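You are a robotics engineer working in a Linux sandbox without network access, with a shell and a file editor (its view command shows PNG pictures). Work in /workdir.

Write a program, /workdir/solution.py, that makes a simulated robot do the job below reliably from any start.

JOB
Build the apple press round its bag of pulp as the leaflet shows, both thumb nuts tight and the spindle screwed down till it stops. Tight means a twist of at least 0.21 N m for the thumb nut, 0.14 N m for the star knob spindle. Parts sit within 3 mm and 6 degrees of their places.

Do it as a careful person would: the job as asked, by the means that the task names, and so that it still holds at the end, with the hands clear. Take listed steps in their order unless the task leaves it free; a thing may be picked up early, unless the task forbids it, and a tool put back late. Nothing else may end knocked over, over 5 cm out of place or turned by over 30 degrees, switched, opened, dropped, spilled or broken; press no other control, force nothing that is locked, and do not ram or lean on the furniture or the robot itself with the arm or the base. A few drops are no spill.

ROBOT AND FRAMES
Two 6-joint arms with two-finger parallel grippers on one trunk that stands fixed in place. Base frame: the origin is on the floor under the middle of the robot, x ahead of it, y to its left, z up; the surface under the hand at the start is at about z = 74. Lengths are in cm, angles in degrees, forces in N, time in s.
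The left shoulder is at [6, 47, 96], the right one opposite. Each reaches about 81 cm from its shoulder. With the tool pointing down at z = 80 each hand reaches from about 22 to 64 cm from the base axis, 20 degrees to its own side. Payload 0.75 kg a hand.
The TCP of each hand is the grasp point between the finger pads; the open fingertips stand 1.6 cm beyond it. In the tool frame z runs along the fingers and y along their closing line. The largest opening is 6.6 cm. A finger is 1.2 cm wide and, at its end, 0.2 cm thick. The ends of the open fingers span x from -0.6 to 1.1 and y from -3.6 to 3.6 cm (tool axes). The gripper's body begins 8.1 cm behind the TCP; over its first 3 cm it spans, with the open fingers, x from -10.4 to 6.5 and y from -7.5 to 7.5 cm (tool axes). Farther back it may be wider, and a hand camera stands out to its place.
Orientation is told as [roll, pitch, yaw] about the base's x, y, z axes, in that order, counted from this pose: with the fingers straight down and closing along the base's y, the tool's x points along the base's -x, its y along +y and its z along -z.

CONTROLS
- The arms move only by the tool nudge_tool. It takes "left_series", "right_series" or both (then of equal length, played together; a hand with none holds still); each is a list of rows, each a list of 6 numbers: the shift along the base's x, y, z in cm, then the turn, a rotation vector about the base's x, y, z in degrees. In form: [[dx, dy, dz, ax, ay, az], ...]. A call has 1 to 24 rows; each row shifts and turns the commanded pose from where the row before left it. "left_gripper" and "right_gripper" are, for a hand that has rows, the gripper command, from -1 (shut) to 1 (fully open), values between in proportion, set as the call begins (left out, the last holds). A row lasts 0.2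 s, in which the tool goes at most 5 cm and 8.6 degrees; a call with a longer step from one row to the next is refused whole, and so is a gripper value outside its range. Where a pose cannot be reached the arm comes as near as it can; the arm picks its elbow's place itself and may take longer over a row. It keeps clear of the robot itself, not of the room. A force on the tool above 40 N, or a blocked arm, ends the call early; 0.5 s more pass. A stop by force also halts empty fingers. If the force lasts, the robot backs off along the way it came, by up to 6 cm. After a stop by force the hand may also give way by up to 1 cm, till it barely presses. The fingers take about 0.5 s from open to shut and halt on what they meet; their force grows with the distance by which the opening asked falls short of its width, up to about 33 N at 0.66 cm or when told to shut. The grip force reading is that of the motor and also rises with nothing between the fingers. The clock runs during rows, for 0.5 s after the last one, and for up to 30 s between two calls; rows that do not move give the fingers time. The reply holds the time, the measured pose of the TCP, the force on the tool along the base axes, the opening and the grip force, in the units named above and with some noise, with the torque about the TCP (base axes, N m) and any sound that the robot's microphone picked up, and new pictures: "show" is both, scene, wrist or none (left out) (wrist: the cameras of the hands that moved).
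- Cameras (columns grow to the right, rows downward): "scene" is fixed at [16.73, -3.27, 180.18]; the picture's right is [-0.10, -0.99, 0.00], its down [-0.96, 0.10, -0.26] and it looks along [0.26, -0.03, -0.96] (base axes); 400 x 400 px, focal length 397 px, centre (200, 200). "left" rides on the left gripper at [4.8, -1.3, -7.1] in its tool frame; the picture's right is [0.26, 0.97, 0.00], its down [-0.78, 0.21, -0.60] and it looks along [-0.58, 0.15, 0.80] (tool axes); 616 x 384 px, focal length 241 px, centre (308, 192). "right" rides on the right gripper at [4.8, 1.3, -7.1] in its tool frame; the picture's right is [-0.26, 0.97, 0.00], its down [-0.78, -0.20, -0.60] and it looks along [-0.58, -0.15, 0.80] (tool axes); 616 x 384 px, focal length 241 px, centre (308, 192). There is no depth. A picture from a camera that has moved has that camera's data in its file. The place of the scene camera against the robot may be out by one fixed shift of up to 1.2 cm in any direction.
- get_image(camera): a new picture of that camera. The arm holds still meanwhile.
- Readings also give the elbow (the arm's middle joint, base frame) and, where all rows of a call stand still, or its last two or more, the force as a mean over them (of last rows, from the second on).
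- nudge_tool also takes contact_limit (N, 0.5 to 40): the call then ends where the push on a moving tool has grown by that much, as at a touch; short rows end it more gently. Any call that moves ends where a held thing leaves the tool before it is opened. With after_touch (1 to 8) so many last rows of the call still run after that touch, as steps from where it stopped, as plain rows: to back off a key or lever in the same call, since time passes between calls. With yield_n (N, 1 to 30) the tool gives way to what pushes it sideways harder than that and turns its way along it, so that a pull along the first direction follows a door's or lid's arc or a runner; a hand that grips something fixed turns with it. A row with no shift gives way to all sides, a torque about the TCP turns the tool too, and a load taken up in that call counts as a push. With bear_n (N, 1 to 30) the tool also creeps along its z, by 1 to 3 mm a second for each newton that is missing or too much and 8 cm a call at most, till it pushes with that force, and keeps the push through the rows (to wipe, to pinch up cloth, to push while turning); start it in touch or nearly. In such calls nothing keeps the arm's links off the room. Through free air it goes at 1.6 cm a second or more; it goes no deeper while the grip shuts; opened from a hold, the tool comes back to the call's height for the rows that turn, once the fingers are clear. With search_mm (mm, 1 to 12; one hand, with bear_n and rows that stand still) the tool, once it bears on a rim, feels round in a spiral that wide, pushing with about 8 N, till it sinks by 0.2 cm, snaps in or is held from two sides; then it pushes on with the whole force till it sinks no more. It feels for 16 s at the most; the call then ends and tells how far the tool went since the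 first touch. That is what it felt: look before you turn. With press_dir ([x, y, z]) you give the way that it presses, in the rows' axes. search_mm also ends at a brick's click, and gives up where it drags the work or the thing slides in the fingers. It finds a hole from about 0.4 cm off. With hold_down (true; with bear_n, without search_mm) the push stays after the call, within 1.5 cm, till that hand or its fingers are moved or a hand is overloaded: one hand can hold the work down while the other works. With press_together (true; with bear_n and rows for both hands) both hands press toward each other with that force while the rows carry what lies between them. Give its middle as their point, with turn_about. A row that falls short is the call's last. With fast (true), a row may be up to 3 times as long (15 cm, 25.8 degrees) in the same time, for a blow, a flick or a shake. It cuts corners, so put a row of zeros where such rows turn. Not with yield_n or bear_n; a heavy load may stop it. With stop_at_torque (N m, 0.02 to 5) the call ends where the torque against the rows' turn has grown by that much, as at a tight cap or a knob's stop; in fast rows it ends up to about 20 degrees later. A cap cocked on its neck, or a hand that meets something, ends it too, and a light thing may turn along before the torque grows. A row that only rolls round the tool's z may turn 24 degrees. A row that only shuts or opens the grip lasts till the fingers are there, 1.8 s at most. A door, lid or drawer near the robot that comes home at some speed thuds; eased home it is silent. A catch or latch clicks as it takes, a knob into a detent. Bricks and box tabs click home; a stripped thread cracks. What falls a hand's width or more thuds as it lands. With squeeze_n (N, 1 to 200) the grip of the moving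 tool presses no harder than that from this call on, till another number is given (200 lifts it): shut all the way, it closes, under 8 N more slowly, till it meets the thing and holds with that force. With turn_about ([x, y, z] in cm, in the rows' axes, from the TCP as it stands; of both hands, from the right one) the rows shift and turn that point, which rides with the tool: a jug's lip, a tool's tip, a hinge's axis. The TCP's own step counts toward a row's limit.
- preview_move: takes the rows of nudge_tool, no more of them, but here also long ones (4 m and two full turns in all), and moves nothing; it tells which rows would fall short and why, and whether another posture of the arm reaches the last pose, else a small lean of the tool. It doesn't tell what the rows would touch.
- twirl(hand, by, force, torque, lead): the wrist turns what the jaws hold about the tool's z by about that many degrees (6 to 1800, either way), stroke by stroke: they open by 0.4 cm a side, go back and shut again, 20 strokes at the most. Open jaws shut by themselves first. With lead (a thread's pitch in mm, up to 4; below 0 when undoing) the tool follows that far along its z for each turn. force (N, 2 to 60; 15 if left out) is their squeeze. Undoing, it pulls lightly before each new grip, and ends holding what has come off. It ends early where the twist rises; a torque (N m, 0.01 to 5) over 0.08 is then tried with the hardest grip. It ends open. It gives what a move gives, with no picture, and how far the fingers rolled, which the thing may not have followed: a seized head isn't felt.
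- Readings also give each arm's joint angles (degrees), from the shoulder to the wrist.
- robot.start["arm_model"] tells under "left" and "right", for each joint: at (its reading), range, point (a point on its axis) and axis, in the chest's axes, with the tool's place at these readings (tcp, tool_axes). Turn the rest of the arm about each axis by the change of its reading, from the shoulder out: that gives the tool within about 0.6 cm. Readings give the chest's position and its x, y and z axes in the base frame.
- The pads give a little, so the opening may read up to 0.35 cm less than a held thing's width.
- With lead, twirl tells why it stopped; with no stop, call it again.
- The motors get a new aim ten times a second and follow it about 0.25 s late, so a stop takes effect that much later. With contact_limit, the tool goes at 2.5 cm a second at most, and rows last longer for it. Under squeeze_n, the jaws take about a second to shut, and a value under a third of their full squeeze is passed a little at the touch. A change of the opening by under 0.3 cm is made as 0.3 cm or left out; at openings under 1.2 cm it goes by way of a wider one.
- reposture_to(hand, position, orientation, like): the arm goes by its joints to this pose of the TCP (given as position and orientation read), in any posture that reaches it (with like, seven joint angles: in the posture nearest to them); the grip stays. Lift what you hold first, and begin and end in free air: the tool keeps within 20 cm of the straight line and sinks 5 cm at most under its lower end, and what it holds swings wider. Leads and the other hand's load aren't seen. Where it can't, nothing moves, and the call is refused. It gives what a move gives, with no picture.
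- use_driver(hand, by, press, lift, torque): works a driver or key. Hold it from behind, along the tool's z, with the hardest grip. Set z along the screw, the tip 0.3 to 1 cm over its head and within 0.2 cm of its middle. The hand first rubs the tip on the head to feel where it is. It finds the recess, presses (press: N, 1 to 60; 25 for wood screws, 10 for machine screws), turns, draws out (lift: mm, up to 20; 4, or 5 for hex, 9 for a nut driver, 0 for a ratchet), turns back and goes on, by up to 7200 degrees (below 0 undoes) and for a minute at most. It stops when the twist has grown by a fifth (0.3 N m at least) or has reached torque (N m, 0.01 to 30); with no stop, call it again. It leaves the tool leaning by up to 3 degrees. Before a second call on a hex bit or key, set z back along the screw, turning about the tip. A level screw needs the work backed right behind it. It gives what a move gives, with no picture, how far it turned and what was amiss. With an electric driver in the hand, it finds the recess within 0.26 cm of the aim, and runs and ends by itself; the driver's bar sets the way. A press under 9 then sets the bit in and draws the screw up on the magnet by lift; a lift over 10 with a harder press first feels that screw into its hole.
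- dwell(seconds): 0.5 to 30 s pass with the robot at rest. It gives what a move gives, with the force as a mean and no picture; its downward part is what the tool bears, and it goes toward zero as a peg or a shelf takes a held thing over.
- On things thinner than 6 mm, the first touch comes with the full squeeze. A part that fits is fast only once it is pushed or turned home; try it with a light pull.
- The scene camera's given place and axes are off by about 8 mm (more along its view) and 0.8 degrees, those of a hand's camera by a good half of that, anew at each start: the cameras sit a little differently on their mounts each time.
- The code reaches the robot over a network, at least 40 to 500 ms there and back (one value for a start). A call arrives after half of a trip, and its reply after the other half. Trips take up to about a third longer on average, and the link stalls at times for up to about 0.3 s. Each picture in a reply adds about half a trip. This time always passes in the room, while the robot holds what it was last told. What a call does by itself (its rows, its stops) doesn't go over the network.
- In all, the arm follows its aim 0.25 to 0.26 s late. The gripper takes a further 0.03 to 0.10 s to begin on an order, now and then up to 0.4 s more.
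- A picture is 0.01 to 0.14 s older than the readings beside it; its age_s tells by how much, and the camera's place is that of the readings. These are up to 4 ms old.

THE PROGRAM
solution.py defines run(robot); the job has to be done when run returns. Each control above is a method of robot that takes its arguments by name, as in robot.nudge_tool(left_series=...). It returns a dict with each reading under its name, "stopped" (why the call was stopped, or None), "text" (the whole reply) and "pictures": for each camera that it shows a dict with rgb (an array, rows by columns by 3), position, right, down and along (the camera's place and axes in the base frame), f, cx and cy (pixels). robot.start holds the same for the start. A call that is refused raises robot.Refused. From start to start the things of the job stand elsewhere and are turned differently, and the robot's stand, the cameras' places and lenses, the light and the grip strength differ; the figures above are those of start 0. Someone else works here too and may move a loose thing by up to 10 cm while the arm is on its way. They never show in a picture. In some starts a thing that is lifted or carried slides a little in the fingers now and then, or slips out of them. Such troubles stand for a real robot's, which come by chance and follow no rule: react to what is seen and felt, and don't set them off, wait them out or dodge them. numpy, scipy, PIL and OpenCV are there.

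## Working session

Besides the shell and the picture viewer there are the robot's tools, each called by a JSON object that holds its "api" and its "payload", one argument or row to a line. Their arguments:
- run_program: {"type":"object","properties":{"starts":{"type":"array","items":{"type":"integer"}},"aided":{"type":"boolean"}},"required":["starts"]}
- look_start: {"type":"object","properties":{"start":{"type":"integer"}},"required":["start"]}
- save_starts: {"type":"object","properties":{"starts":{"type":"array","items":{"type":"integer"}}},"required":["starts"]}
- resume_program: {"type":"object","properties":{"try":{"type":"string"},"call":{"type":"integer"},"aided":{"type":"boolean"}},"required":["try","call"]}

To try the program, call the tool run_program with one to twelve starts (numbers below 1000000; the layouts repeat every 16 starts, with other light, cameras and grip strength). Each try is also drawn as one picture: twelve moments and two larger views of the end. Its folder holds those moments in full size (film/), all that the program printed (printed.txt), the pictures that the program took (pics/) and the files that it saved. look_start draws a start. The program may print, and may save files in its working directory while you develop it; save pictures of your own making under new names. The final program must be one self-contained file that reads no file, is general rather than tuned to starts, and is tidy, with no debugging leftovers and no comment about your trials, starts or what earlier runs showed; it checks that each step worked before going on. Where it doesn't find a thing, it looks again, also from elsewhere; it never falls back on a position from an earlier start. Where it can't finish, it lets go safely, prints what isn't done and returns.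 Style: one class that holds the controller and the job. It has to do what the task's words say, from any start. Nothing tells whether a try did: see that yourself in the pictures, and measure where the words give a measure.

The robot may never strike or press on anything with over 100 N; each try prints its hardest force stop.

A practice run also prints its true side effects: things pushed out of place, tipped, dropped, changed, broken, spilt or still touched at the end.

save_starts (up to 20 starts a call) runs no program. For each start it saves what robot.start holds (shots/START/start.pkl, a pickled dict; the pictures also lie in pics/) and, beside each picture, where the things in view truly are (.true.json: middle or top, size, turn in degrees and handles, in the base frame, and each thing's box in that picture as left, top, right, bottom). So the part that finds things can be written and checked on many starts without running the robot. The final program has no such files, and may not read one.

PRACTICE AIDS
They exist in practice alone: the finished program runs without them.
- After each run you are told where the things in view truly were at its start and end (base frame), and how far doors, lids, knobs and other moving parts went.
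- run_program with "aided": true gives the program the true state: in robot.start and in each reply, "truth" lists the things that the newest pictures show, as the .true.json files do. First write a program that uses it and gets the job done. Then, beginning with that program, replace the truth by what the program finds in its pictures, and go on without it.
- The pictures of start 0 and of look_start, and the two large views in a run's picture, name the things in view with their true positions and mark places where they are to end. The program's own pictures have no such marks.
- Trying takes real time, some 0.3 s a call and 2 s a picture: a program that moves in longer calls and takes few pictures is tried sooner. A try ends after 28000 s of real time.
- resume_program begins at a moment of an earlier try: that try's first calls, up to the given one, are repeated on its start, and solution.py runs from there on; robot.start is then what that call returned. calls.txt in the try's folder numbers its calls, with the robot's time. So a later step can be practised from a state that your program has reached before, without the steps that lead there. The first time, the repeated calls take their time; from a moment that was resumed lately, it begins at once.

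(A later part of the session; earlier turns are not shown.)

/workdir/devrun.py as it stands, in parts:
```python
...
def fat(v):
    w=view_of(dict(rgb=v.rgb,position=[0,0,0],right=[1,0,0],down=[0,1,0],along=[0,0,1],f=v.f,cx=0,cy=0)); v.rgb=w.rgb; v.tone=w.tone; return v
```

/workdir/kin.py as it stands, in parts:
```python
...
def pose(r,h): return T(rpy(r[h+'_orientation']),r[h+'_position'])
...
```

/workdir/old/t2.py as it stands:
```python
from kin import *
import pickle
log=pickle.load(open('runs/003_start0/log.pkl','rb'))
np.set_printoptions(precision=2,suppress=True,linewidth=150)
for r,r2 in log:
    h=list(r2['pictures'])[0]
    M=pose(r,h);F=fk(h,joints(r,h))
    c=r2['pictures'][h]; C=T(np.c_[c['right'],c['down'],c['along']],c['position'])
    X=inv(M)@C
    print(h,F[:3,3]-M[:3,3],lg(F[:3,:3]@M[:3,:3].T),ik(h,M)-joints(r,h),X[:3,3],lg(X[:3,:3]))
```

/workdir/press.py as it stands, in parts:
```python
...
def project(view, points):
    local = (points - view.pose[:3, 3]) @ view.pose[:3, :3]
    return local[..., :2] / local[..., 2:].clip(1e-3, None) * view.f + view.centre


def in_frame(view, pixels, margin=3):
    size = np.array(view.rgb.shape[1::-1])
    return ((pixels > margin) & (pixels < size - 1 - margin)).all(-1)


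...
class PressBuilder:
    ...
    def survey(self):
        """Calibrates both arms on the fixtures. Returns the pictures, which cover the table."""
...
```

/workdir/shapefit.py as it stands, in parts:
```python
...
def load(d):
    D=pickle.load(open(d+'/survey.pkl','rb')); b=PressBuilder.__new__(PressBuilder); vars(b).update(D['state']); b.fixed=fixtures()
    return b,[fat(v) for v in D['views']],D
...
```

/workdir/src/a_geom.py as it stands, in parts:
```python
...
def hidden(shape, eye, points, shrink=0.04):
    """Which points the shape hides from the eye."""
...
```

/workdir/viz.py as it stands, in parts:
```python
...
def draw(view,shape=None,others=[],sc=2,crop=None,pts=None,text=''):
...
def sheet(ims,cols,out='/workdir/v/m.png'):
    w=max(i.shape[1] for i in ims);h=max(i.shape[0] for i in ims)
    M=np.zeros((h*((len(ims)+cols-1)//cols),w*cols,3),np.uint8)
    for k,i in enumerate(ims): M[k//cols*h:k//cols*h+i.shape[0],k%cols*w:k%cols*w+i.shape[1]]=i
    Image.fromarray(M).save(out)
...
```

```bash
cd /workdir && cat src/e_ctl.py; cat solution.py devrun.py viz.py shapefit.py build.sh
```

```text
# ---------------------------------------------------------------- controller and job

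class Trouble(Exception):
    """A step didn't work out."""


FINGER_SKIN = skin(FINGER[:1], 0.45), skin(FINGER[1:], 1.0)
SIGHT = unit(np.array([-0.27, 0.0, 1.0]))
CALIBRATION_DOUBT = np.array([1.5, 1.5, 1.5, 4, 4, 4] + [3] * 3 + [2] * 3 + [0.15] * 3 + [0.3] * 3)
FIX_NOISE = np.diag(np.square([0.02] * 3 + [0.04] * 3))


class PressBuilder:
    def __init__(self, robot):
        self.robot = robot
        self.base = EYE
        self.fixed = fixtures()
        self.parts = []
        self.arms = {hand: Rec(
            aim=None, trim=np.zeros(6), calibration=np.zeros(18), fixes=[], synced=False,
            mount=camera_mount(hand), held=None, grip=None,
            palm=skin(PALM + camera_body(hand), 1.1)) for hand in SIDE}
        self.note_reply(robot.start)
        for arm in self.arms.values():
            arm.aim = arm.joints + sag(arm.joints)

    # -- readings and the arms' model

    def note_reply(self, reply):
        for hand, arm in self.arms.items():
            pose = shift(*reply[f"{hand}_position"])
            turn = Rotation.from_euler("xyz", reply[f"{hand}_orientation"], degrees=True)
            pose[:3, :3] = turn.as_matrix()
            arm.joints = unchain(hand, inv(shoulder(hand)) @ pose @ spin(Y, 180))
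            arm.width = reply[f"{hand}_grip_width"]
            arm.force = np.array(reply[f"{hand}_contact_force"])
            arm.torque = np.array(reply[f"{hand}_ft_torque"])
        return reply

    def call(self, control, **arguments):
        return self.note_reply(getattr(self.robot, control)(**arguments))

    def ends(self, hand, calibration=None):
        """The calibrated shoulder pose, joint offsets and tool offset."""
        c = self.arms[hand].calibration if calibration is None else calibration
        return self.base @ shoulder(hand) @ motion(c[6:12]), c[:6], motion(c[12:])

    def tool(self, hand, joints=None, calibration=None):
        """Where the tool truly is at these joint readings (by default, the newest)."""
        root, offsets, flange = self.ends(hand, calibration)
        joints = self.arms[hand].joints if joints is None else joints
        return root @ chain(hand, joints + offsets)[1] @ flange

    def joints_for(self, hand, tool):
        root, offsets, flange = self.ends(hand)
        return unchain(hand, inv(root) @ tool @ inv(flange)) - offsets

    def spine(self, hand, joints):
        """The elbow, the wrist and the back of the gripper."""
        root, offsets, _ = self.ends(hand)
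        elbow, tool = [root @ pose for pose in chain(hand, joints + offsets)]
        return np.concatenate([elbow[..., None, :3, 3],
                               moved(tool, np.array([[0, 0, -20.0], [0, 0, -17.0]]))], -2)

    def body(self, hand, joints=None, width=None):
        """The arm and its gripper as a shape."""
        arm = self.arms[hand]
        joints = arm.joints if joints is None else joints
        elbow, wrist, back = self.spine(hand, joints)
        gripper = mirrored(FINGER, arm.width if width is None else width) + PALM + camera_body(hand)
        return placed(gripper, self.tool(hand, joints)) + link(elbow, wrist) + link(wrist, back)

    # -- what stands where

    def pose_of(self, part):
        for hand, arm in self.arms.items():
            if arm.held is part:
                return self.tool(hand) @ arm.grip
        return part.pose

    def things(self, *leave_out):
        """The fixtures and every part whose place is known."""
        shape = list(self.fixed)
        for part in self.parts:
            if part.pose is not None and not any(part is other for other in leave_out):
                shape += placed(part.kind.shape, self.pose_of(part))
        return shape

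    def clearance(self, hand, joints, obstacles, width=None, load=None, cap=2.0):
        """The least gap from the arm, and the points `load` that it carries, to the obstacles."""
        arm, joints = self.arms[hand], np.reshape(joints, (-1, 6))
        sets = [(arm.palm, 0.6)] + ([] if load is None else [(load, 0.0)])
        for points, pad in zip(FINGER_SKIN, (0.0, 0.4)):
            one = points + (0, (arm.width if width is None else width) / 2, 0)
            sets.append((np.vstack([one, one * (1, -1, 1)]), pad))
        local = np.vstack([points for points, _ in sets])
        pads = np.concatenate([np.full(len(points), pad) for points, pad in sets])
        gaps = distance(obstacles, moved(self.tool(hand, joints), local).reshape(-1, 3), cap + 0.6)
        elbow, wrist, back = np.moveaxis(self.spine(hand, joints), 1, 0)
        axis = np.stack([back] + [wrist + (elbow - wrist) * k / 12 for k in range(13)], 1)
        links = distance(obstacles, axis.reshape(-1, 3), cap + LINK_RADIUS) - LINK_RADIUS
        return np.minimum((gaps.reshape(len(joints), -1) - pads).min(1),
                          links.reshape(len(joints), -1).min(1))

    def load_of(self, hand):
        arm = self.arms[hand]
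        return None if arm.held is None else moved(arm.grip, arm.held.kind.skin)

    # -- moving

    def send(self, hand, aims, **options):
        """Runs the arm through these joint commands."""
        arm = self.arms[hand]
        poses = chain(hand, np.vstack([arm.aim, aims]))[1]
        rows = []
        for row in step_between(poses[:-1], poses[1:]):
            count = int(max(norm(row[:3]) / 4.5, norm(row[3:]) / 8)) + 1
            rows += [(row / count).tolist()] * count
        for first in range(0, len(rows), 24):
            reply = self.call("nudge_tool", **{f"{hand}_series": rows[first:first + 24]}, **options)
            if reply["stopped"] or any("out of reach" in key for key in reply):
                arm.aim, arm.synced = arm.joints + sag(arm.joints) + arm.trim, False
                raise Trouble(f"the {hand} arm stopped short: {reply['stopped']}")
        arm.aim = np.array(aims[-1])

    def follow(self, hand, path):
        """Runs the arm through these joint readings, making up for sag and friction."""
        arm = self.arms[hand]
        way = np.diff(np.vstack([arm.joints, path]), axis=0)
        self.send(hand, path + sag(path) + arm.trim + FRICTION * np.clip(way / 0.05, -1, 1))

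    def sync(self, hand):
        """Sets the commanded pose to a known one. The hand has to be in free air."""
        arm = self.arms[hand]
        aim = np.clip(arm.joints, JOINT_LOW, JOINT_HIGH) + sag(arm.joints)
        pose = shoulder(hand) @ chain(hand, aim)[1] @ spin(Y, 180)
        angles = Rotation.from_matrix(pose[:3, :3]).as_euler("xyz", degrees=True)
        arm.synced = True
        try:
            self.call("reposture_to", hand=hand, position=pose[:3, 3].tolist(),
                      orientation=angles.tolist(), like=np.insert(aim, 2, 0).tolist())
        except self.robot.Refused:
            return
        arm.aim, arm.trim = aim, np.zeros(6)

    def sweep(self, hand, start, end, step):
        """Joint readings from start to end, so that no point of the hand moves more than `step`."""
        lengths = abs(end - start) * (1.2, 1.2, 0.8, 0.4, 0.45, 0.2)
        count = int(norm(lengths) / step) + 1
        return start + (end - start) * np.arange(1, count + 1)[:, None] / count

    def route(self, hand, goal, margin=1.2):
        """Way points to these joint readings that keep clear of everything, or None."""
        arm = self.arms[hand]
        obstacles, load = self.things(arm.held) + self.body(OTHER[hand]), self.load_of(hand)
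        ends = np.array([arm.joints, goal])
        tools = self.tool(hand, ends)
        at_ends = self.clearance(hand, ends, obstacles, load=load).clip(None, margin) - 0.15

        def clear(start, end):
            path = self.sweep(hand, start, end, 1.5)
            away = cdist(self.tool(hand, path)[:, :3, 3], tools[:, :3, 3])
            need = np.minimum((at_ends + 0.15 * away).min(1), margin)
            return all((self.clearance(hand, path[k::3], obstacles, load=load) >= need[k::3]).all()
                       for k in range(min(3, len(path))))

        def stations(k):
            """Poses over an end of the way, also drawn back toward the shoulder."""
            back = unit((self.ends(hand)[0] - tools[k])[:3, 3] * (1, 1, 0))
            steps = [(0, 4), (0, 8), (3, 7), (0, 13), (5, 12), (10, 4), (10, 16), (18, 12), (16, 24)]
            joints = self.joints_for(hand, np.array(
                [shift(*(back * b + (0, 0, up))) @ tools[k] for b, up in steps]))
            return [ends[k]] + list(joints[slack(joints) > -3]) + [self.rest(hand)]

        first, last, known = stations(0), stations(1), {}

        def usable(k, index, joints):
            if (k, index) not in known:
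                known[k, index] = not index or clear(ends[k], joints)
            return known[k, index]

        for i, j in sorted(np.ndindex(len(first), len(last)), key=lambda p: sum(p) + max(p)):
            if usable(0, i, first[i]) and usable(1, j, last[j]) and clear(first[i], last[j]):
                return [first[i]][:i] + [last[j]][:j] + [goal]
        return None

    def travel(self, hand, goal):
        """Takes the arm through free air to these joint readings."""
        arm = self.arms[hand]
        stops = self.route(hand, goal)
        if stops is None and norm(self.arms[OTHER[hand]].joints - self.rest(OTHER[hand])) > 5:
            way = self.route(OTHER[hand], self.rest(OTHER[hand]))
            self.run_through(OTHER[hand], way or [])
            stops = self.route(hand, goal)
        if stops is None:
            raise Trouble(f"no free way for the {hand} arm")
        self.run_through(hand, stops)
        if not arm.synced:
            self.sync(hand)

    def run_through(self, hand, stops):
        arm = self.arms[hand]
        for stop in stops:
            count = len(self.sweep(hand, arm.joints, stop, 4.0 if arm.held is None else 2.5)) + 2
            eased = (1 - np.cos(np.pi * np.arange(1, count + 1) / count))[:, None] / 2
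            self.follow(hand, arm.joints + (stop - arm.joints) * eased)

    def rest(self, hand):
        return np.array([12.0, -25, 112, 0, 80, 0])

    def set_opening(self, hand, width, **options):
        command = np.interp(width, (0, 1.01, 2.11, 3.31, 4.99, OPEN), (-1, -0.7, -0.35, 0, 0.5, 1))
        self.call("nudge_tool", **{f"{hand}_series": [[0.0] * 6], f"{hand}_gripper": float(command)},
                  **options)

    # -- looking

    def picture(self, camera):
        return view_of(self.robot.get_image(camera=camera)["pictures"][camera])

    def snap(self, hand):
        """A picture from a hand's camera, posed by the arm's readings."""
        view = self.picture(hand)
        view.hand, view.width = hand, self.arms[hand].width
        view.joints = unchain(hand, inv(shoulder(hand)) @ view.pose @ inv(camera_mount(hand)))
        view.other = self.arms[OTHER[hand]].joints, self.arms[OTHER[hand]].width
        return self.posed(view)

    def posed(self, view, change=EYE):
        tool = inv(change) @ self.tool(view.hand, view.joints)
        view.pose = tool @ self.arms[view.hand].mount
        view.robot = placed(mirrored(FINGER, view.width), tool) + self.body(
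            OTHER[view.hand], *view.other)
        return view

    def landmarks(self):
        """What serves to place a camera, and what merely hides it."""
        steady = [part for part in self.parts if part.steady]
        rest = [part for part in self.parts if not part.steady]
        return self.things(*rest), self.things(*steady)[len(self.fixed):]

    def fix(self, view, doubt, start=EYE, reaches=(2, 1.5, 1, 1)):
        """Places a camera by the edges of the fixtures."""
        marks, others = self.landmarks()
        fit = align(placed(marks, start), view.pose, [view], placed(others, start), doubt, reaches)
        fit.change = fit.change @ start
        return fit

    def learn(self, view, fit, doubt):
        """Adds a camera fix to the arm's calibration."""
        firm = fit.firmness + 1e-3 * np.eye(6)
        rest = np.linalg.solve(firm, fit.six / np.square(doubt)).clip(-0.5, 0.5)
        tool = inv(fit.change) @ view.pose @ inv(motion(rest))
        weight = np.linalg.cholesky(inv(inv(firm) + FIX_NOISE)).T
        self.arms[view.hand].fixes.append((view.joints, tool, weight))

    def calibrate(self, hand, rounds):
        """Fits joint offsets and the poses of shoulder and tool to the camera fixes."""
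        arm = self.arms[hand]
        joints, cameras, weights = [np.array(column) for column in zip(*arm.fixes)]

        def misses(calibration):
            six = six_of(inv(cameras) @ self.tool(hand, joints, calibration) @ arm.mount)
            return (weights @ six[..., None])[..., 0]

        for _ in range(rounds):
            miss = misses(arm.calibration)
            trust = 1 / np.sqrt(1 + (miss ** 2).mean(1, keepdims=True) / 4)
            rates = np.array([((misses(arm.calibration + 0.01 * way) - miss) * trust).ravel() / 0.01
                              for way in np.eye(18)])
            prior = 1 / CALIBRATION_DOUBT ** 2
            arm.calibration = arm.calibration - np.linalg.solve(
                rates @ rates.T + np.diag(prior),
                rates @ (miss * trust).ravel() + prior * arm.calibration)

    def look(self, hand):
        """A picture from a hand's camera, placed as exactly as the fixtures in it allow."""
        view, doubt = self.snap(hand), [0.08] * 3 + [0.12] * 3
        fit = self.fix(view, doubt)
        if fit.share < 0.4 or fit.count < 60:
            return view
        self.learn(view, fit, doubt)
        self.posed(view, fit.change)
        self.calibrate(hand, 1)
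        return view

    def sight_poses(self, hand, target, headings, tilts, ranges):
        """Tool poses from which the camera has the target in the free part of its picture."""
        heading, tilt, away = grid(headings, tilts, ranges).T
        to_target = np.asarray(target) - self.ends(hand)[0][:3, 3]
        poses = pointing(heading + np.degrees(np.arctan2(to_target[1], to_target[0])), tilt)
        reach = self.arms[hand].mount[:3, 3] + away[:, None] * SIGHT
        poses[:, :3, 3] = target - (poses[:, :3, :3] @ reach[..., None])[..., 0]
        return poses, np.c_[heading, tilt, away]

    def find_press(self):
        """Sets the press frame roughly, from the scene camera."""
        marks = self.landmarks()[0]
        for _ in range(3):
            view = self.picture("scene")
            view.robot = self.body("left") + self.body("right")
            poses = search(marks, [shift(48, 0, TABLE_HEIGHT) @ spin(Z, a) for a in span(20, 2)],
                           grid(span(16, 0.4), span(24, 0.4), [0]), [view], [], 2, 4, 300)
            fits = [align(placed(marks, pose), pose, [view], [], [2] * 6) for pose in poses]
            fit, pose = max(zip(fits, poses), key=lambda pair: pair[0].share)
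            if fit.share > 0.55:
                x, y, _, _, _, yaw = six_of(fit.change @ pose)
                self.base = inv(shift(x, y, TABLE_HEIGHT) @ spin(Z, yaw))
                return
        raise Trouble("the press is not to be seen")

    def fit_mount(self, hand, views):
        """Finds how the camera sits on the gripper, from the fingers in its pictures."""
        mount = camera_mount(hand)
        own = [Rec(**{**vars(view), "pose": mount, "robot": [], "maps": {}}) for view in views]
        edges = finger_edges(views[0].width)
        starts = search(edges, [EYE], grid(*[span(1.3, 0.1)] * 3), own[:4], [], 2, 2, 60)
        fits = [align(placed(edges, start), mount, own, [], [0.5] * 3 + [0.1] * 3, (5, 4, 3, 2, 1, 1))
                for start in starts]
        fit, start = max(zip(fits, starts), key=lambda pair: pair[0].share)
        self.arms[hand].mount = inv(fit.change @ start) @ mount

    def wide_fix(self, view):
        """Places a camera whose pose is only roughly known."""
        marks, doubt = self.landmarks()[0], [1.5] * 3 + [3] * 3
        fit = self.fix(view, doubt, reaches=(4, 3, 2, 1.5, 1, 1))
        if fit.share < 0.7:
            frame = view.pose
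            starts = search(marks, frame @ spin(Z, span(10, 2)) @ inv(frame),
                            grid(span(6, 0.2), span(6, 0.2), span(1.5, 1.5)) @ frame[:3, :3].T,
                            [view], [], 2, 4)
            fits = [self.fix(view, doubt, start, (6, 4, 3, 2, 1.5, 1, 1)) for start in starts]
            fit = max(fits + [fit], key=lambda one: one.share)
        return fit, doubt

    def survey_views(self, hand, spots):
        """Pictures of these spots, each given with a heading and a tilt for the hand."""
        views = []
        for x, y, heading, tilt in spots:
            poses, how = self.sight_poses(hand, (x, y, 0), heading + span(30, 15), tilt + span(30, 5),
                                          (26, 30, 34))
            joints = self.joints_for(hand, poses)
            front = moved(poses, PALM[1].corners)[..., X].max(1)
            good = (slack(joints) > 5) & (poses[:, Z, 3] > 22) & (front < 15)
            cost = norm((how - (heading, tilt, 26)) * (0.4, 1, 2), axis=1) + 1e3 * ~good
            for k in np.argsort(cost)[:8]:
                if good[k] and self.route(hand, joints[k], 2.0):
                    self.travel(hand, joints[k])
                    views.append(self.snap(hand))
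                    break
        self.travel(hand, self.rest(hand))
        return views

    def survey(self):
        """Calibrates both arms on the fixtures. Returns the pictures, which cover the table."""
        views = []
        for hand, side in SIDE.items():
            spots = [(0, -4, 0, 20), (0, 0, 45, 35), (-2, 0, -45, 5), (-12, 0, 10, -5), (6, 8, -10, 40),
                     (-12, 18, 0, -10), (8, 20, -30, 10), (14, 30, 0, 25), (2, 32, 40, -10),
                     (-14, 38, 0, -10), (4, 45, -20, 5), (0, 12, 70, 45)]
            own = self.survey_views(hand, [(x, -side * y, side * a, b) for x, y, a, b in spots])
            self.fit_mount(hand, own)
            for least in (0.62, 0.55):
                self.arms[hand].fixes = []
                for view in own:
                    fit, doubt = self.wide_fix(self.posed(view))
                    if fit.share > least and fit.count > 150:
                        self.learn(view, fit, doubt)
                        if least > 0.6:
                            self.calibrate(hand, 3)
                if len(self.arms[hand].fixes) < 5:
                    raise Trouble(f"the {hand} camera doesn't make out the press")
                self.calibrate(hand, 4)
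            views += own
        return [self.posed(view) for view in views]

    def wake(self):
        """Opens the hands and draws them up and back to their resting places."""
        for hand, arm in self.arms.items():
            self.set_opening(hand, OPEN)
            high = shift(z=8) @ self.tool(hand)
            if self.tool(hand)[Z, 3] < TABLE_HEIGHT + 30 and slack(self.joints_for(hand, high)) > 0:
                self.run_through(hand, [self.joints_for(hand, high)])
            self.run_through(hand, [self.rest(hand)])
            self.sync(hand)
import sys; sys.path.insert(0,'/workdir')
from devrun import *
class B(PressBuilder):
    def wide_fix(s,view):
        fit,d=super().wide_fix(view); log('fix',view.hand,round(fit.share,2),fit.count,six_of(inv(view.pose)@fit.change@view.pose)); return fit,d
    def travel(s,h,g):
        super().travel(h,g); log('travel',h,s.arms[h].joints-g,s.tool(h)[:3,3]-s.tool(h,g)[:3,3],s.tool(h)[:3,3])
def run(robot):
    t=time.time(); b=B(robot)
    k=Rec(shape=STAVE,skin=skin(STAVE,.5))
    b.parts=[Rec(kind=k,pose=H@shift(z=BOARD_TOP),steady=True) for H in HOLDERS]
    b.wake(); b.find_press(); log('base',six_of(inv(b.base)))
    views=b.survey()
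    for h,a in b.arms.items(): log(h,a.calibration,six_of(inv(camera_mount(h))@a.mount),len(a.fixes))
    sc=b.picture('scene'); r=robot.get_image(camera='scene')
    b.robot=None
    pickle.dump(dict(views=[slim(v) for v in views],state=vars(b),scene=slim(sc),truth=r.get('truth')),open('survey.pkl','wb'))
    log('time',time.time()-t,time.process_time())
"""Development harness: logging, picture store, checkpoints."""
import pickle, time, sys, os, traceback
from viz import *
import press
def log(*a):
    with open('log.txt','a') as f: print(*a,file=f)
def slim(v): return Rec(**{**vars(v),'rgb':v.rgb.astype(np.uint8),'tone':None,'maps':{}})
def fat(v):
    w=view_of(dict(rgb=v.rgb,position=[0,0,0],right=[1,0,0],down=[0,1,0],along=[0,0,1],f=v.f,cx=0,cy=0)); v.rgb=w.rgb; v.tone=w.tone; return v
import numpy as np, cv2, pickle
from PIL import Image
from press import *
np.set_printoptions(precision=2,suppress=True,linewidth=190)
def draw(view,shape=None,others=[],sc=2,crop=None,pts=None,text=''):
    im=cv2.resize(view.rgb.clip(0,255).astype(np.uint8),None,fx=sc,fy=sc,interpolation=cv2.INTER_CUBIC)
    def dot(p,col):
        if np.all(np.abs(p)<3000): cv2.circle(im,(int(((p[0]+.5)*sc-.5)*16),int(((p[1]+.5)*sc-.5)*16)),16,col,-1,cv2.LINE_AA,4)
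    if shape:
        e=seen_edges(view,shape,others)
        if len(e):
            uv,n=edge_normals(view,e); o,c=nearest_edge(view,uv,n,1)
            for p,a,b in zip(uv,o,c): dot(p,(0,255,0) if b>0 and abs(a)<.9 else (0,80,255))
    if pts is not None:
        for p in project(view,np.array(pts,float)): dot(p,(255,0,255))
    if crop is not None:
        c=project(view,np.array(crop[0],float)[None])[0]*sc; r=int(crop[1])
        im=cv2.warpAffine(im,np.float32([[1,0,r-int(c[0])],[0,1,r-int(c[1])]]),(2*r,2*r))
    if view.rgb.shape[1]>400: im=im[::-1,::-1]
    im=np.ascontiguousarray(im)
    if text: cv2.putText(im,text,(3,14),0,.5,(255,255,0),1,cv2.LINE_AA)
    return im
def sheet(ims,cols,out='/workdir/v/m.png'):
    w=max(i.shape[1] for i in ims);h=max(i.shape[0] for i in ims)
    M=np.zeros((h*((len(ims)+cols-1)//cols),w*cols,3),np.uint8)
    for k,i in enumerate(ims): M[k//cols*h:k//cols*h+i.shape[0],k%cols*w:k%cols*w+i.shape[1]]=i
    Image.fromarray(M).save(out)
OFF={**{k:(0,0) for k in(0,3,7,8,15)},1:(0,10),6:(0,10),**{k:(5,0) for k in(2,5,12,13)},**{k:(5,5) for k in(4,10,11,14)},9:(-5,-5)}
def origin(start): o=OFF[start%16]; return shift(48+o[0],-8+o[1],74)
from devrun import *
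def load(d):
    D=pickle.load(open(d+'/survey.pkl','rb')); b=PressBuilder.__new__(PressBuilder); vars(b).update(D['state']); b.fixed=fixtures()
    return b,[fat(v) for v in D['views']],D
def old_views(b,files):
    out=[]
    for f in files:
        for c in pickle.load(open(f,'rb'))['shots']:
            if c['cam']=='scene' or c['state'][c['cam']+'_grip_width']<6: continue
            v=view_of(c); h=c['cam']; v.hand=h; v.width=6.6; v.joints=unchain(h,inv(shoulder(h))@v.pose@inv(camera_mount(h))); v.other=(b.rest(h),6.6); b.posed(v)
            fit=b.fix(v,[.08]*3+[.12]*3)
            if fit.count>60 and fit.share>.5: b.posed(v,fit.change)
            out.append(v)
    return out
def pfit(build,G,views,others,fixed=(),reaches=(4,3,3,2,2,1.5,1,1,1),show=True):
    names=[k for k in G if k not in fixed]
    for reach in reaches:
        S=build(Rec(**G)); dS=[build(Rec(**{**G,k:G[k]+1e-4})) for k in names]; H=np.eye(len(names))*np.array([.05 if k[0]=='a' else 8 for k in names]); g=np.zeros(len(names)); sh=[]
        for v in views:
            eye=v.pose[:3,3]; E=outline(S,eye); m=in_sight(v,E[:,:3],S+others)
            if m.sum()<3: continue
            uv,n=edge_normals(v,E[m]); o,c=nearest_edge(v,uv,n,reach); w=np.clip(c/15,0,1)/(1+(o/(.6*reach))**2); J=[]
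            for d in dS:
                E2=outline(d,eye); J.append(((project(v,E2[m,:3])-uv)*n).sum(1)/1e-4 if len(E2)==len(E) else 0*o)
            J=np.array(J).T; H+=J.T@(J*w[:,None]); g+=J.T@(w*o); sh.append((c>0)&(abs(o)<.9))
        x=np.linalg.solve(H,g)
        for k,d in zip(names,x): G[k]+=d
    if show: print(round(np.concatenate(sh).mean(),2),' '.join(f'{k}={G[k]:.3f}' for k in G))
    return build(Rec(**G))
def best_views(V,S,others,n):
    c=np.mean([moved(s.pose,s.corners).mean(0) for s in S if s.kind!='wires'],0)
    sc=[len(seen_edges(v,S,others))/norm(v.pose[:3,3]-c) for v in V]; return [V[k] for k in np.argsort(sc)[::-1][:n]],c
#!/bin/bash
cd /workdir && cat src/[a-z]_*.py > press.py
```

View /workdir/start0/pics/000_scene.png

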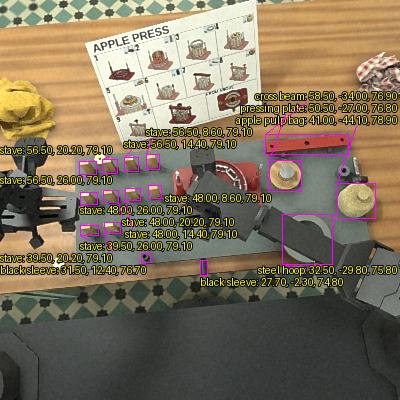

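```bash
cd /workdir && cat t2.py; ls runs start0/pics pics shots/0 v | head -100; cat shots/0/pics/000_scene.true.json 2>/dev/null | head -50
```

```text
from shapefit import *
b,_,D=load('runs/012_start0'); V=[fat(v) for v in pickle.load(open('v0.pkl','rb'))]; O=b.things(); ims=[]
def do(build,G,fixed=(),n=14,r=7,m=3,**k):
    S=build(Rec(**G)); W,c=best_views(V,S,O,n); S=pfit(build,G,W,O,fixed,**k); W,c=best_views(V,S,O,n)
    for v in W[:m]: ims.append(draw(v,S,O,sc=150/(r*241/norm(v.pose[:3,3]-c)),crop=(c,155)))
    O.extend(S)
do(lambda g:placed(lathe([(g.r0,0),(g.r,g.h0),(g.r1,g.h1),(g.r2,g.h2),(1,g.h4)])+[drum(g.k0,6.2,g.h3,top=g.k1,ends=[1])],shift(g.x,g.y,.85)),dict(x=-7,y=-36.1,r0=3.6,h0=.8,r=4.2,h1=4.4,r1=4.2,h2=5.3,r2=3.3,h4=6,k0=.9,k1=1.3,h3=8),r=6,n=30,m=6)
do(lambda g:placed([drum(g.r,0,g.h,bore=g.b,ends=[1])],shift(g.x,g.y,.85)),dict(x=2.5,y=-34.5,r=1.6,h=3,b=.65),r=3.5,reaches=(5,4,3,2,1,1))
do(lambda g:placed([drum(g.r,0,g.h,bore=g.b,step=.3)],shift(g.x,g.y,0)),dict(x=-15.6,y=43.2,r=1.5,h=1.6,b=.4),r=3,n=10)
do(lambda g:placed([drum(g.r,0,g.h),drum(g.rh,g.h,g.h2,ends=[1]),drum(g.rs,g.h2,g.h3,ends=[1])],shift(g.x,g.y,g.z)@spin(Z,g.a1)@spin(Y,g.a2)),dict(x=-2.6,y=-38.4,z=3,a1=3,a2=95,r=2.3,h=1.6,rh=1.1,h2=2.8,rs=.5,h3=8.5),r=5.5,n=10,m=6,reaches=(8,8,6,6,4,4,3,3,2,2,1,1))
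do(lambda g:placed([box(g.w,g.l,0,1.25,y=g.d),box(g.w,g.l,0,1.25,y=-g.d)],shift(g.x,g.y,.85)),dict(x=10.5,y=-26,w=4.6,l=1.2,d=5.6),r=9,n=10,m=3)
do(lambda g:placed([drum(g.r,0,g.h),drum(g.rb,g.h1,g.h,bore=g.b,ends=[0])],shift(g.x,g.y,.85))[:0]+placed([drum(g.r,g.h1,g.h,bore=g.b),drum(g.r,0,g.h1,bore=6.1,ends=[0])],shift(g.x,g.y,.85)),dict(x=-15.53,y=-21.84,r=6.49,b=4.65,h=1.75,h1=1.2,rb=5),fixed=['rb'],m=3)
sheet(ims,6)
pics:

runs:
002_start1
003_start0
004_start0
005_start0
006_start0
007_start0
007_start4
008_start0
009_start0
010_start0
011_start0
012_start0

shots/0:
pics
start.pkl

start0/pics:
000_left.json
000_left.png
000_right.json
000_right.png
000_scene.json
000_scene.png

v:
all_left.png
all_right.png
all_scene.png
m.png
m2.png
{"time_s": 0.0, "things": [{"name": "stave", "centre": [56.5, 26.0, 79.1], "size": [2.4, 1.0, 8.5], "yaw": -90.0, "tilt": 0, "foot_top_z": [74.9, 83.4], "box": [79, 161, 96, 174]}, {"name": "stave", "centre": [56.5, 20.2, 79.1], "size": [2.4, 1.0, 8.5], "yaw": -90.0, "tilt": 0, "foot_top_z": [74.9, 83.4], "box": [102, 159, 117, 173]}, {"name": "stave", "centre": [56.5, 14.4, 79.1], "size": [2.4, 1.0, 8.5], "yaw": -90.0, "tilt": 0, "foot_top_z": [74.9, 83.4], "box": [124, 157, 138, 171]}, {"name": "stave", "centre": [56.5, 8.6, 79.1], "size": [2.4, 1.0, 8.5], "yaw": -90.0, "tilt": 0, "foot_top_z": [74.9, 83.4], "box": [146, 154, 159, 169]}, {"name": "stave", "centre": [48.0, 26.0, 79.1], "size": [2.4, 1.0, 8.5], "yaw": -90.0, "tilt": 0, "foot_top_z": [74.9, 83.4], "box": [80, 192, 97, 204]}, {"name": "stave", "centre": [48.0, 20.2, 79.1], "size": [2.4, 1.0, 8.5], "yaw": -90.0, "tilt": 0, "foot_top_z": [74.9, 83.4], "box": [103, 190, 118, 202]}, {"name": "stave", "centre": [48.0, 14.4, 79.1], "size": [2.4, 1.0, 8.5], "yaw": -90.0, "tilt":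 0, "foot_top_z": [74.9, 83.4], "box": [125, 188, 140, 200]}, {"name": "stave", "centre": [48.0, 8.6, 79.1], "size": [2.4, 1.0, 8.5], "yaw": -90.0, "tilt": 0, "foot_top_z": [74.9, 83.4], "box": [148, 185, 161, 198]}, {"name": "stave", "centre": [39.5, 26.0, 79.1], "size": [2.4, 1.0, 8.5], "yaw": -90.0, "tilt": 0, "foot_top_z": [74.9, 83.4], "box": [80, 225, 98, 235]}, {"name": "stave", "centre": [39.5, 20.2, 79.1], "size": [2.4, 1.0, 8.5], "yaw": -90.0, "tilt": 0, "foot_top_z": [74.9, 83.4], "box": [104, 222, 120, 233]}, {"name": "steel hoop", "centre": [32.5, -29.8, 75.8], "size": [12.8, 12.8, 1.8], "yaw": 12.0, "tilt": 0, "foot_top_z": [74.9, 76.6], "box": [282, 214, 332, 264]}, {"name": "apple pulp bag", "centre": [41.0, -44.1, 78.9], "size": [8.4, 8.4, 8.0], "yaw": -95.0, "tilt": 0, "foot_top_z": [74.9, 82.9], "box": [337, 183, 375, 218]}, {"name": "pressing plate", "centre": [50.5, -27.0, 76.8], "size": [8.3, 8.3, 3.8], "yaw": -90.0, "tilt": 0, "foot_top_z": [74.9, 78.7], "box": [269, 160, 301, 191]}, {"name": "cross beam", "centre": [58.5, -34.0, 76.9], "size": [22.6, 3.2, 1.6], "yaw": -90.0, "tilt": 0, "foot_top_z": [76.1, 77.7], "box": [265, 134, 348, 154]}, {"name": "black sleeve", "centre": [31.5, 12.4, 76.7], "size": [1.7, 1.7, 3.6], "yaw": 36.0, "tilt": 0, "foot_top_z": [74.9, 78.5], "box": [141, 253, 150, 262]}, {"name": "black sleeve", "centre": [27.7, -2.3, 74.8], "size": [1.7, 1.7, 3.6], "yaw": -91.0, "tilt": 90, "foot_top_z": [73.7, 76.0], "box": [200, 260, 207, 275]}]}
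```

```bash
cd /workdir && cat > t3.py <<'E'
from shapefit import *
b,_,D=load('runs/012_start0'); V=[fat(v) for v in pickle.load(open('v0.pkl','rb'))]
ims=[]
def close(c,r,n):
    c=np.array(c,float)
    ok=[v for v in V if in_frame(v,project(v,c[None]),25)[0] and not hidden(v.robot,v.pose[:3,3],c[None])[0] and (c-v.pose[:3,3])@v.pose[:3,2]>0]
    ok.sort(key=lambda v:norm(v.pose[:3,3]-c))
    for v in ok[:n]:
        ims.append(draw(v,None,sc=min(8,150/(r*241/norm(v.pose[:3,3]-c))),crop=(c,155),text=str(np.round(v.pose[:3,3]-c))))
close((18,-2,15),16,6)
close((0,0,4),9,6)
close((1,-37,2.5),6,6)
close((-15.6,43.2,.8),2.5,3); close((12.15,31.5,1.6),2.5,3)
sheet(ims,6)
E
python t3.py
```

```text
(no output)
```

View /workdir/v/m.png

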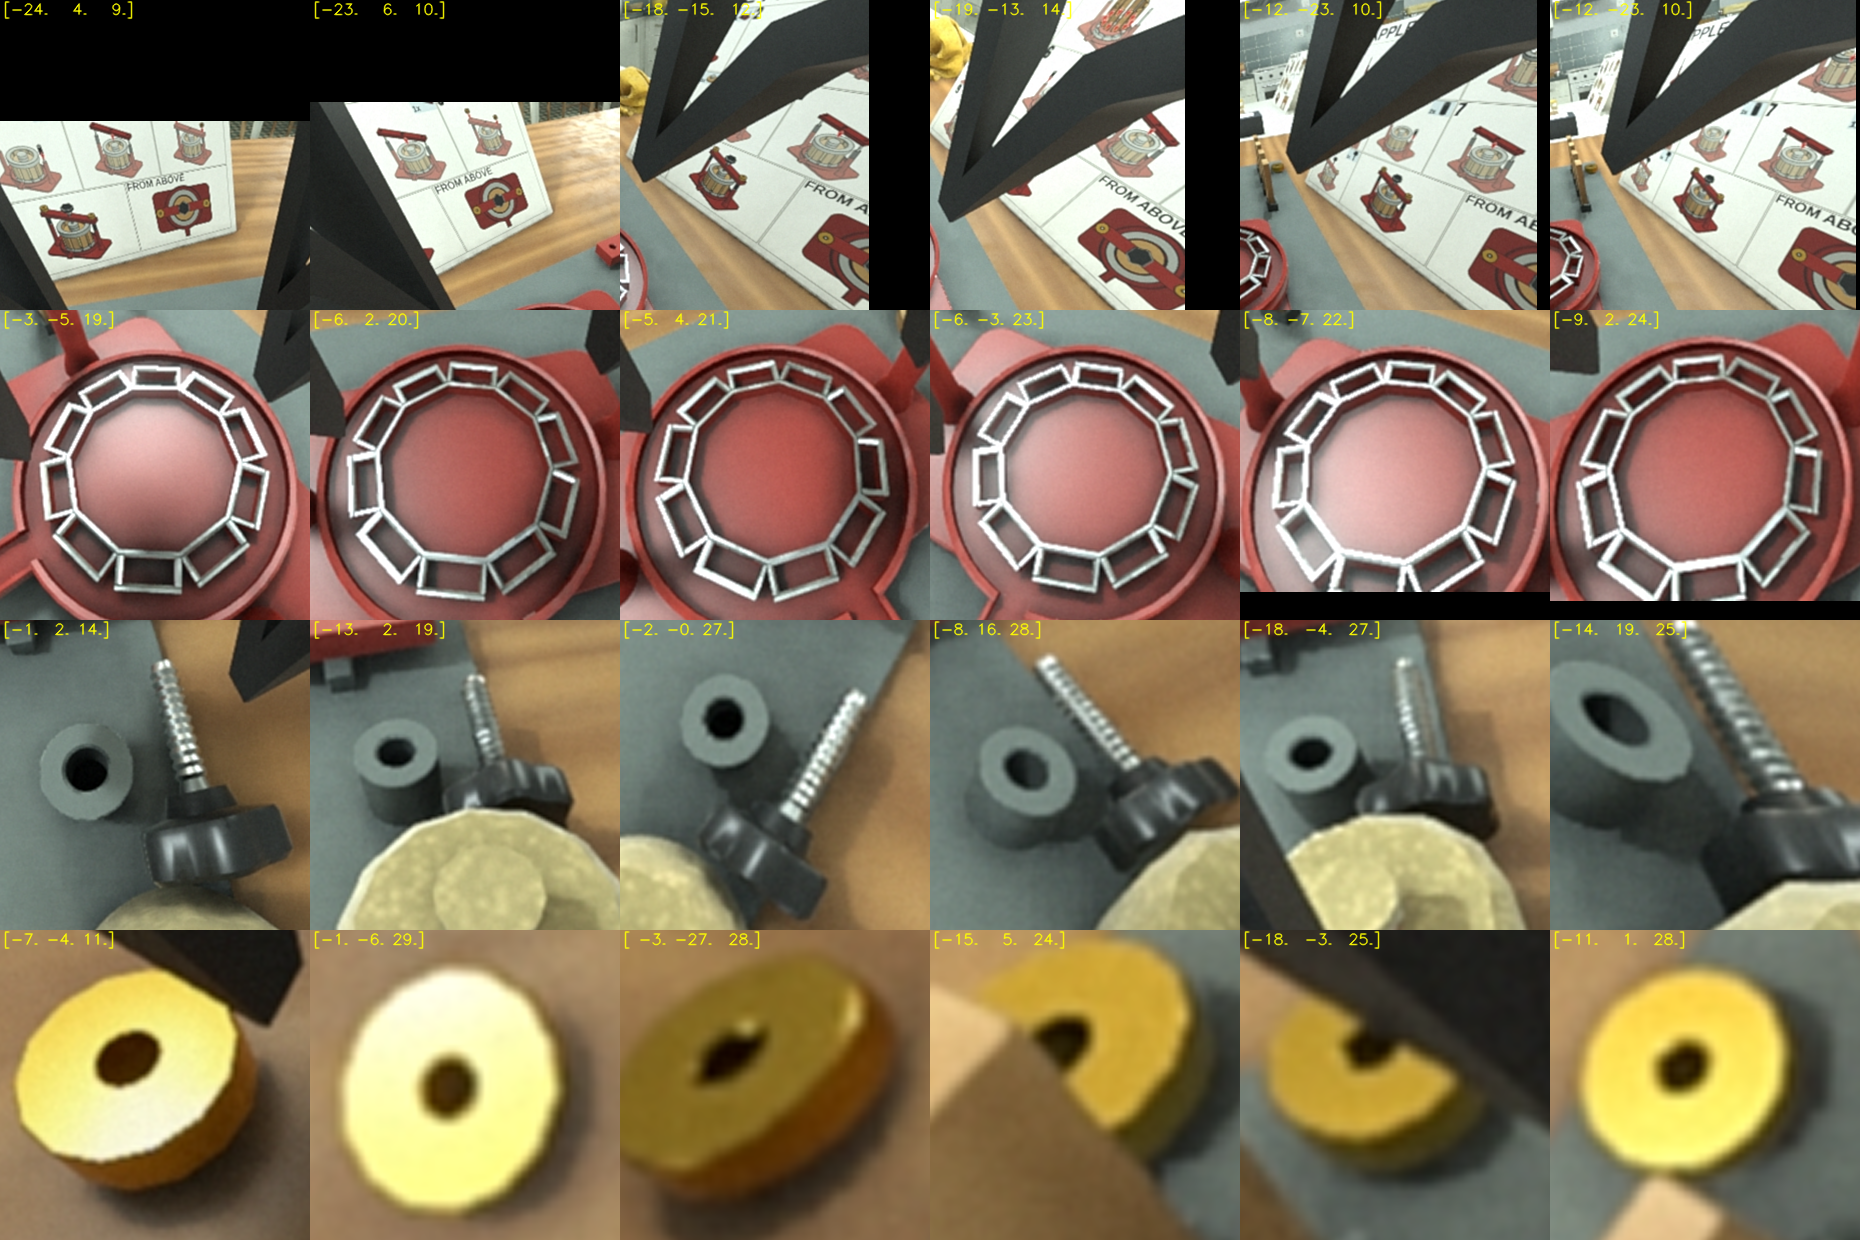

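```bash
cd /workdir && ls runs/012_start0; head -8 runs/012_start0/calls.txt | cut -c1-220; tail -4 runs/012_start0/calls.txt | cut -c1-200; tail -5 runs/012_start0/log.txt; python - <<'E'
import pickle
s=pickle.load(open('shots/0/start.pkl','rb')); print(s.keys())
D=pickle.load(open('runs/012_start0/survey.pkl','rb')); print(D['truth'] and [t['name'] for t in D['truth']])
E
```

```text
calls.txt
film
film.png
log.txt
pics
printed.txt
solution.py
survey.pkl
1 0.8 s nudge_tool
2 4.7 s nudge_tool
3 5.5 s reposture_to
4 6.4 s nudge_tool
5 8.7 s nudge_tool
6 14.1 s nudge_tool
7 16.2 s nudge_tool
8 17.1 s reposture_to
60 121.0 s get_image
61 125.5 s nudge_tool
62 129.0 s get_image
63 129.2 s get_image
fix right 0.71 20 [ 0.1  -0.11 -0.09  0.01 -0.39 -0.29]
fix right 0.77 874 [0.01 0.03 0.03 0.02 0.01 0.  ]
left [-0.14 -0.23 -0.36  2.1   2.41 -5.09  0.18 -2.69 -0.14 -0.2   0.25  0.23  0.13 -0.02  0.03  0.06  0.11  0.03] [ 0.09 -0.16  0.28 -0.21  0.02  0.08] 12
right [-0.12  0.64 -0.28  0.21  2.36 -1.6  -0.31 -2.91  0.03 -0.05 -0.54 -0.21  0.13  0.03 -0.02  0.03  0.24 -0.01] [ 0.03 -0.11  0.64  0.12 -0.2  -0.27] 7
time 62.38159942626953 11.789605759
dict_keys(['stopped', 'text', 'clock', 'left_position', 'left_orientation', 'left_contact_force', 'left_ft_torque', 'left_grip_width', 'left_gripper_force', 'left_joint angles', 'left_elbow', 'right_position', 'right_orientation', 'right_contact_force', 'right_ft_torque', 'right_grip_width', 'right_gripper_force', 'right_joint angles', 'right_elbow', 'chest position', 'chest axes', 'pictures', 'arm_model'])
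['stave', 'stave', 'stave', 'stave', 'stave', 'stave', 'stave', 'stave', 'stave', 'stave', 'steel hoop', 'apple pulp bag', 'pressing plate', 'cross beam', 'black sleeve', 'black sleeve']
```

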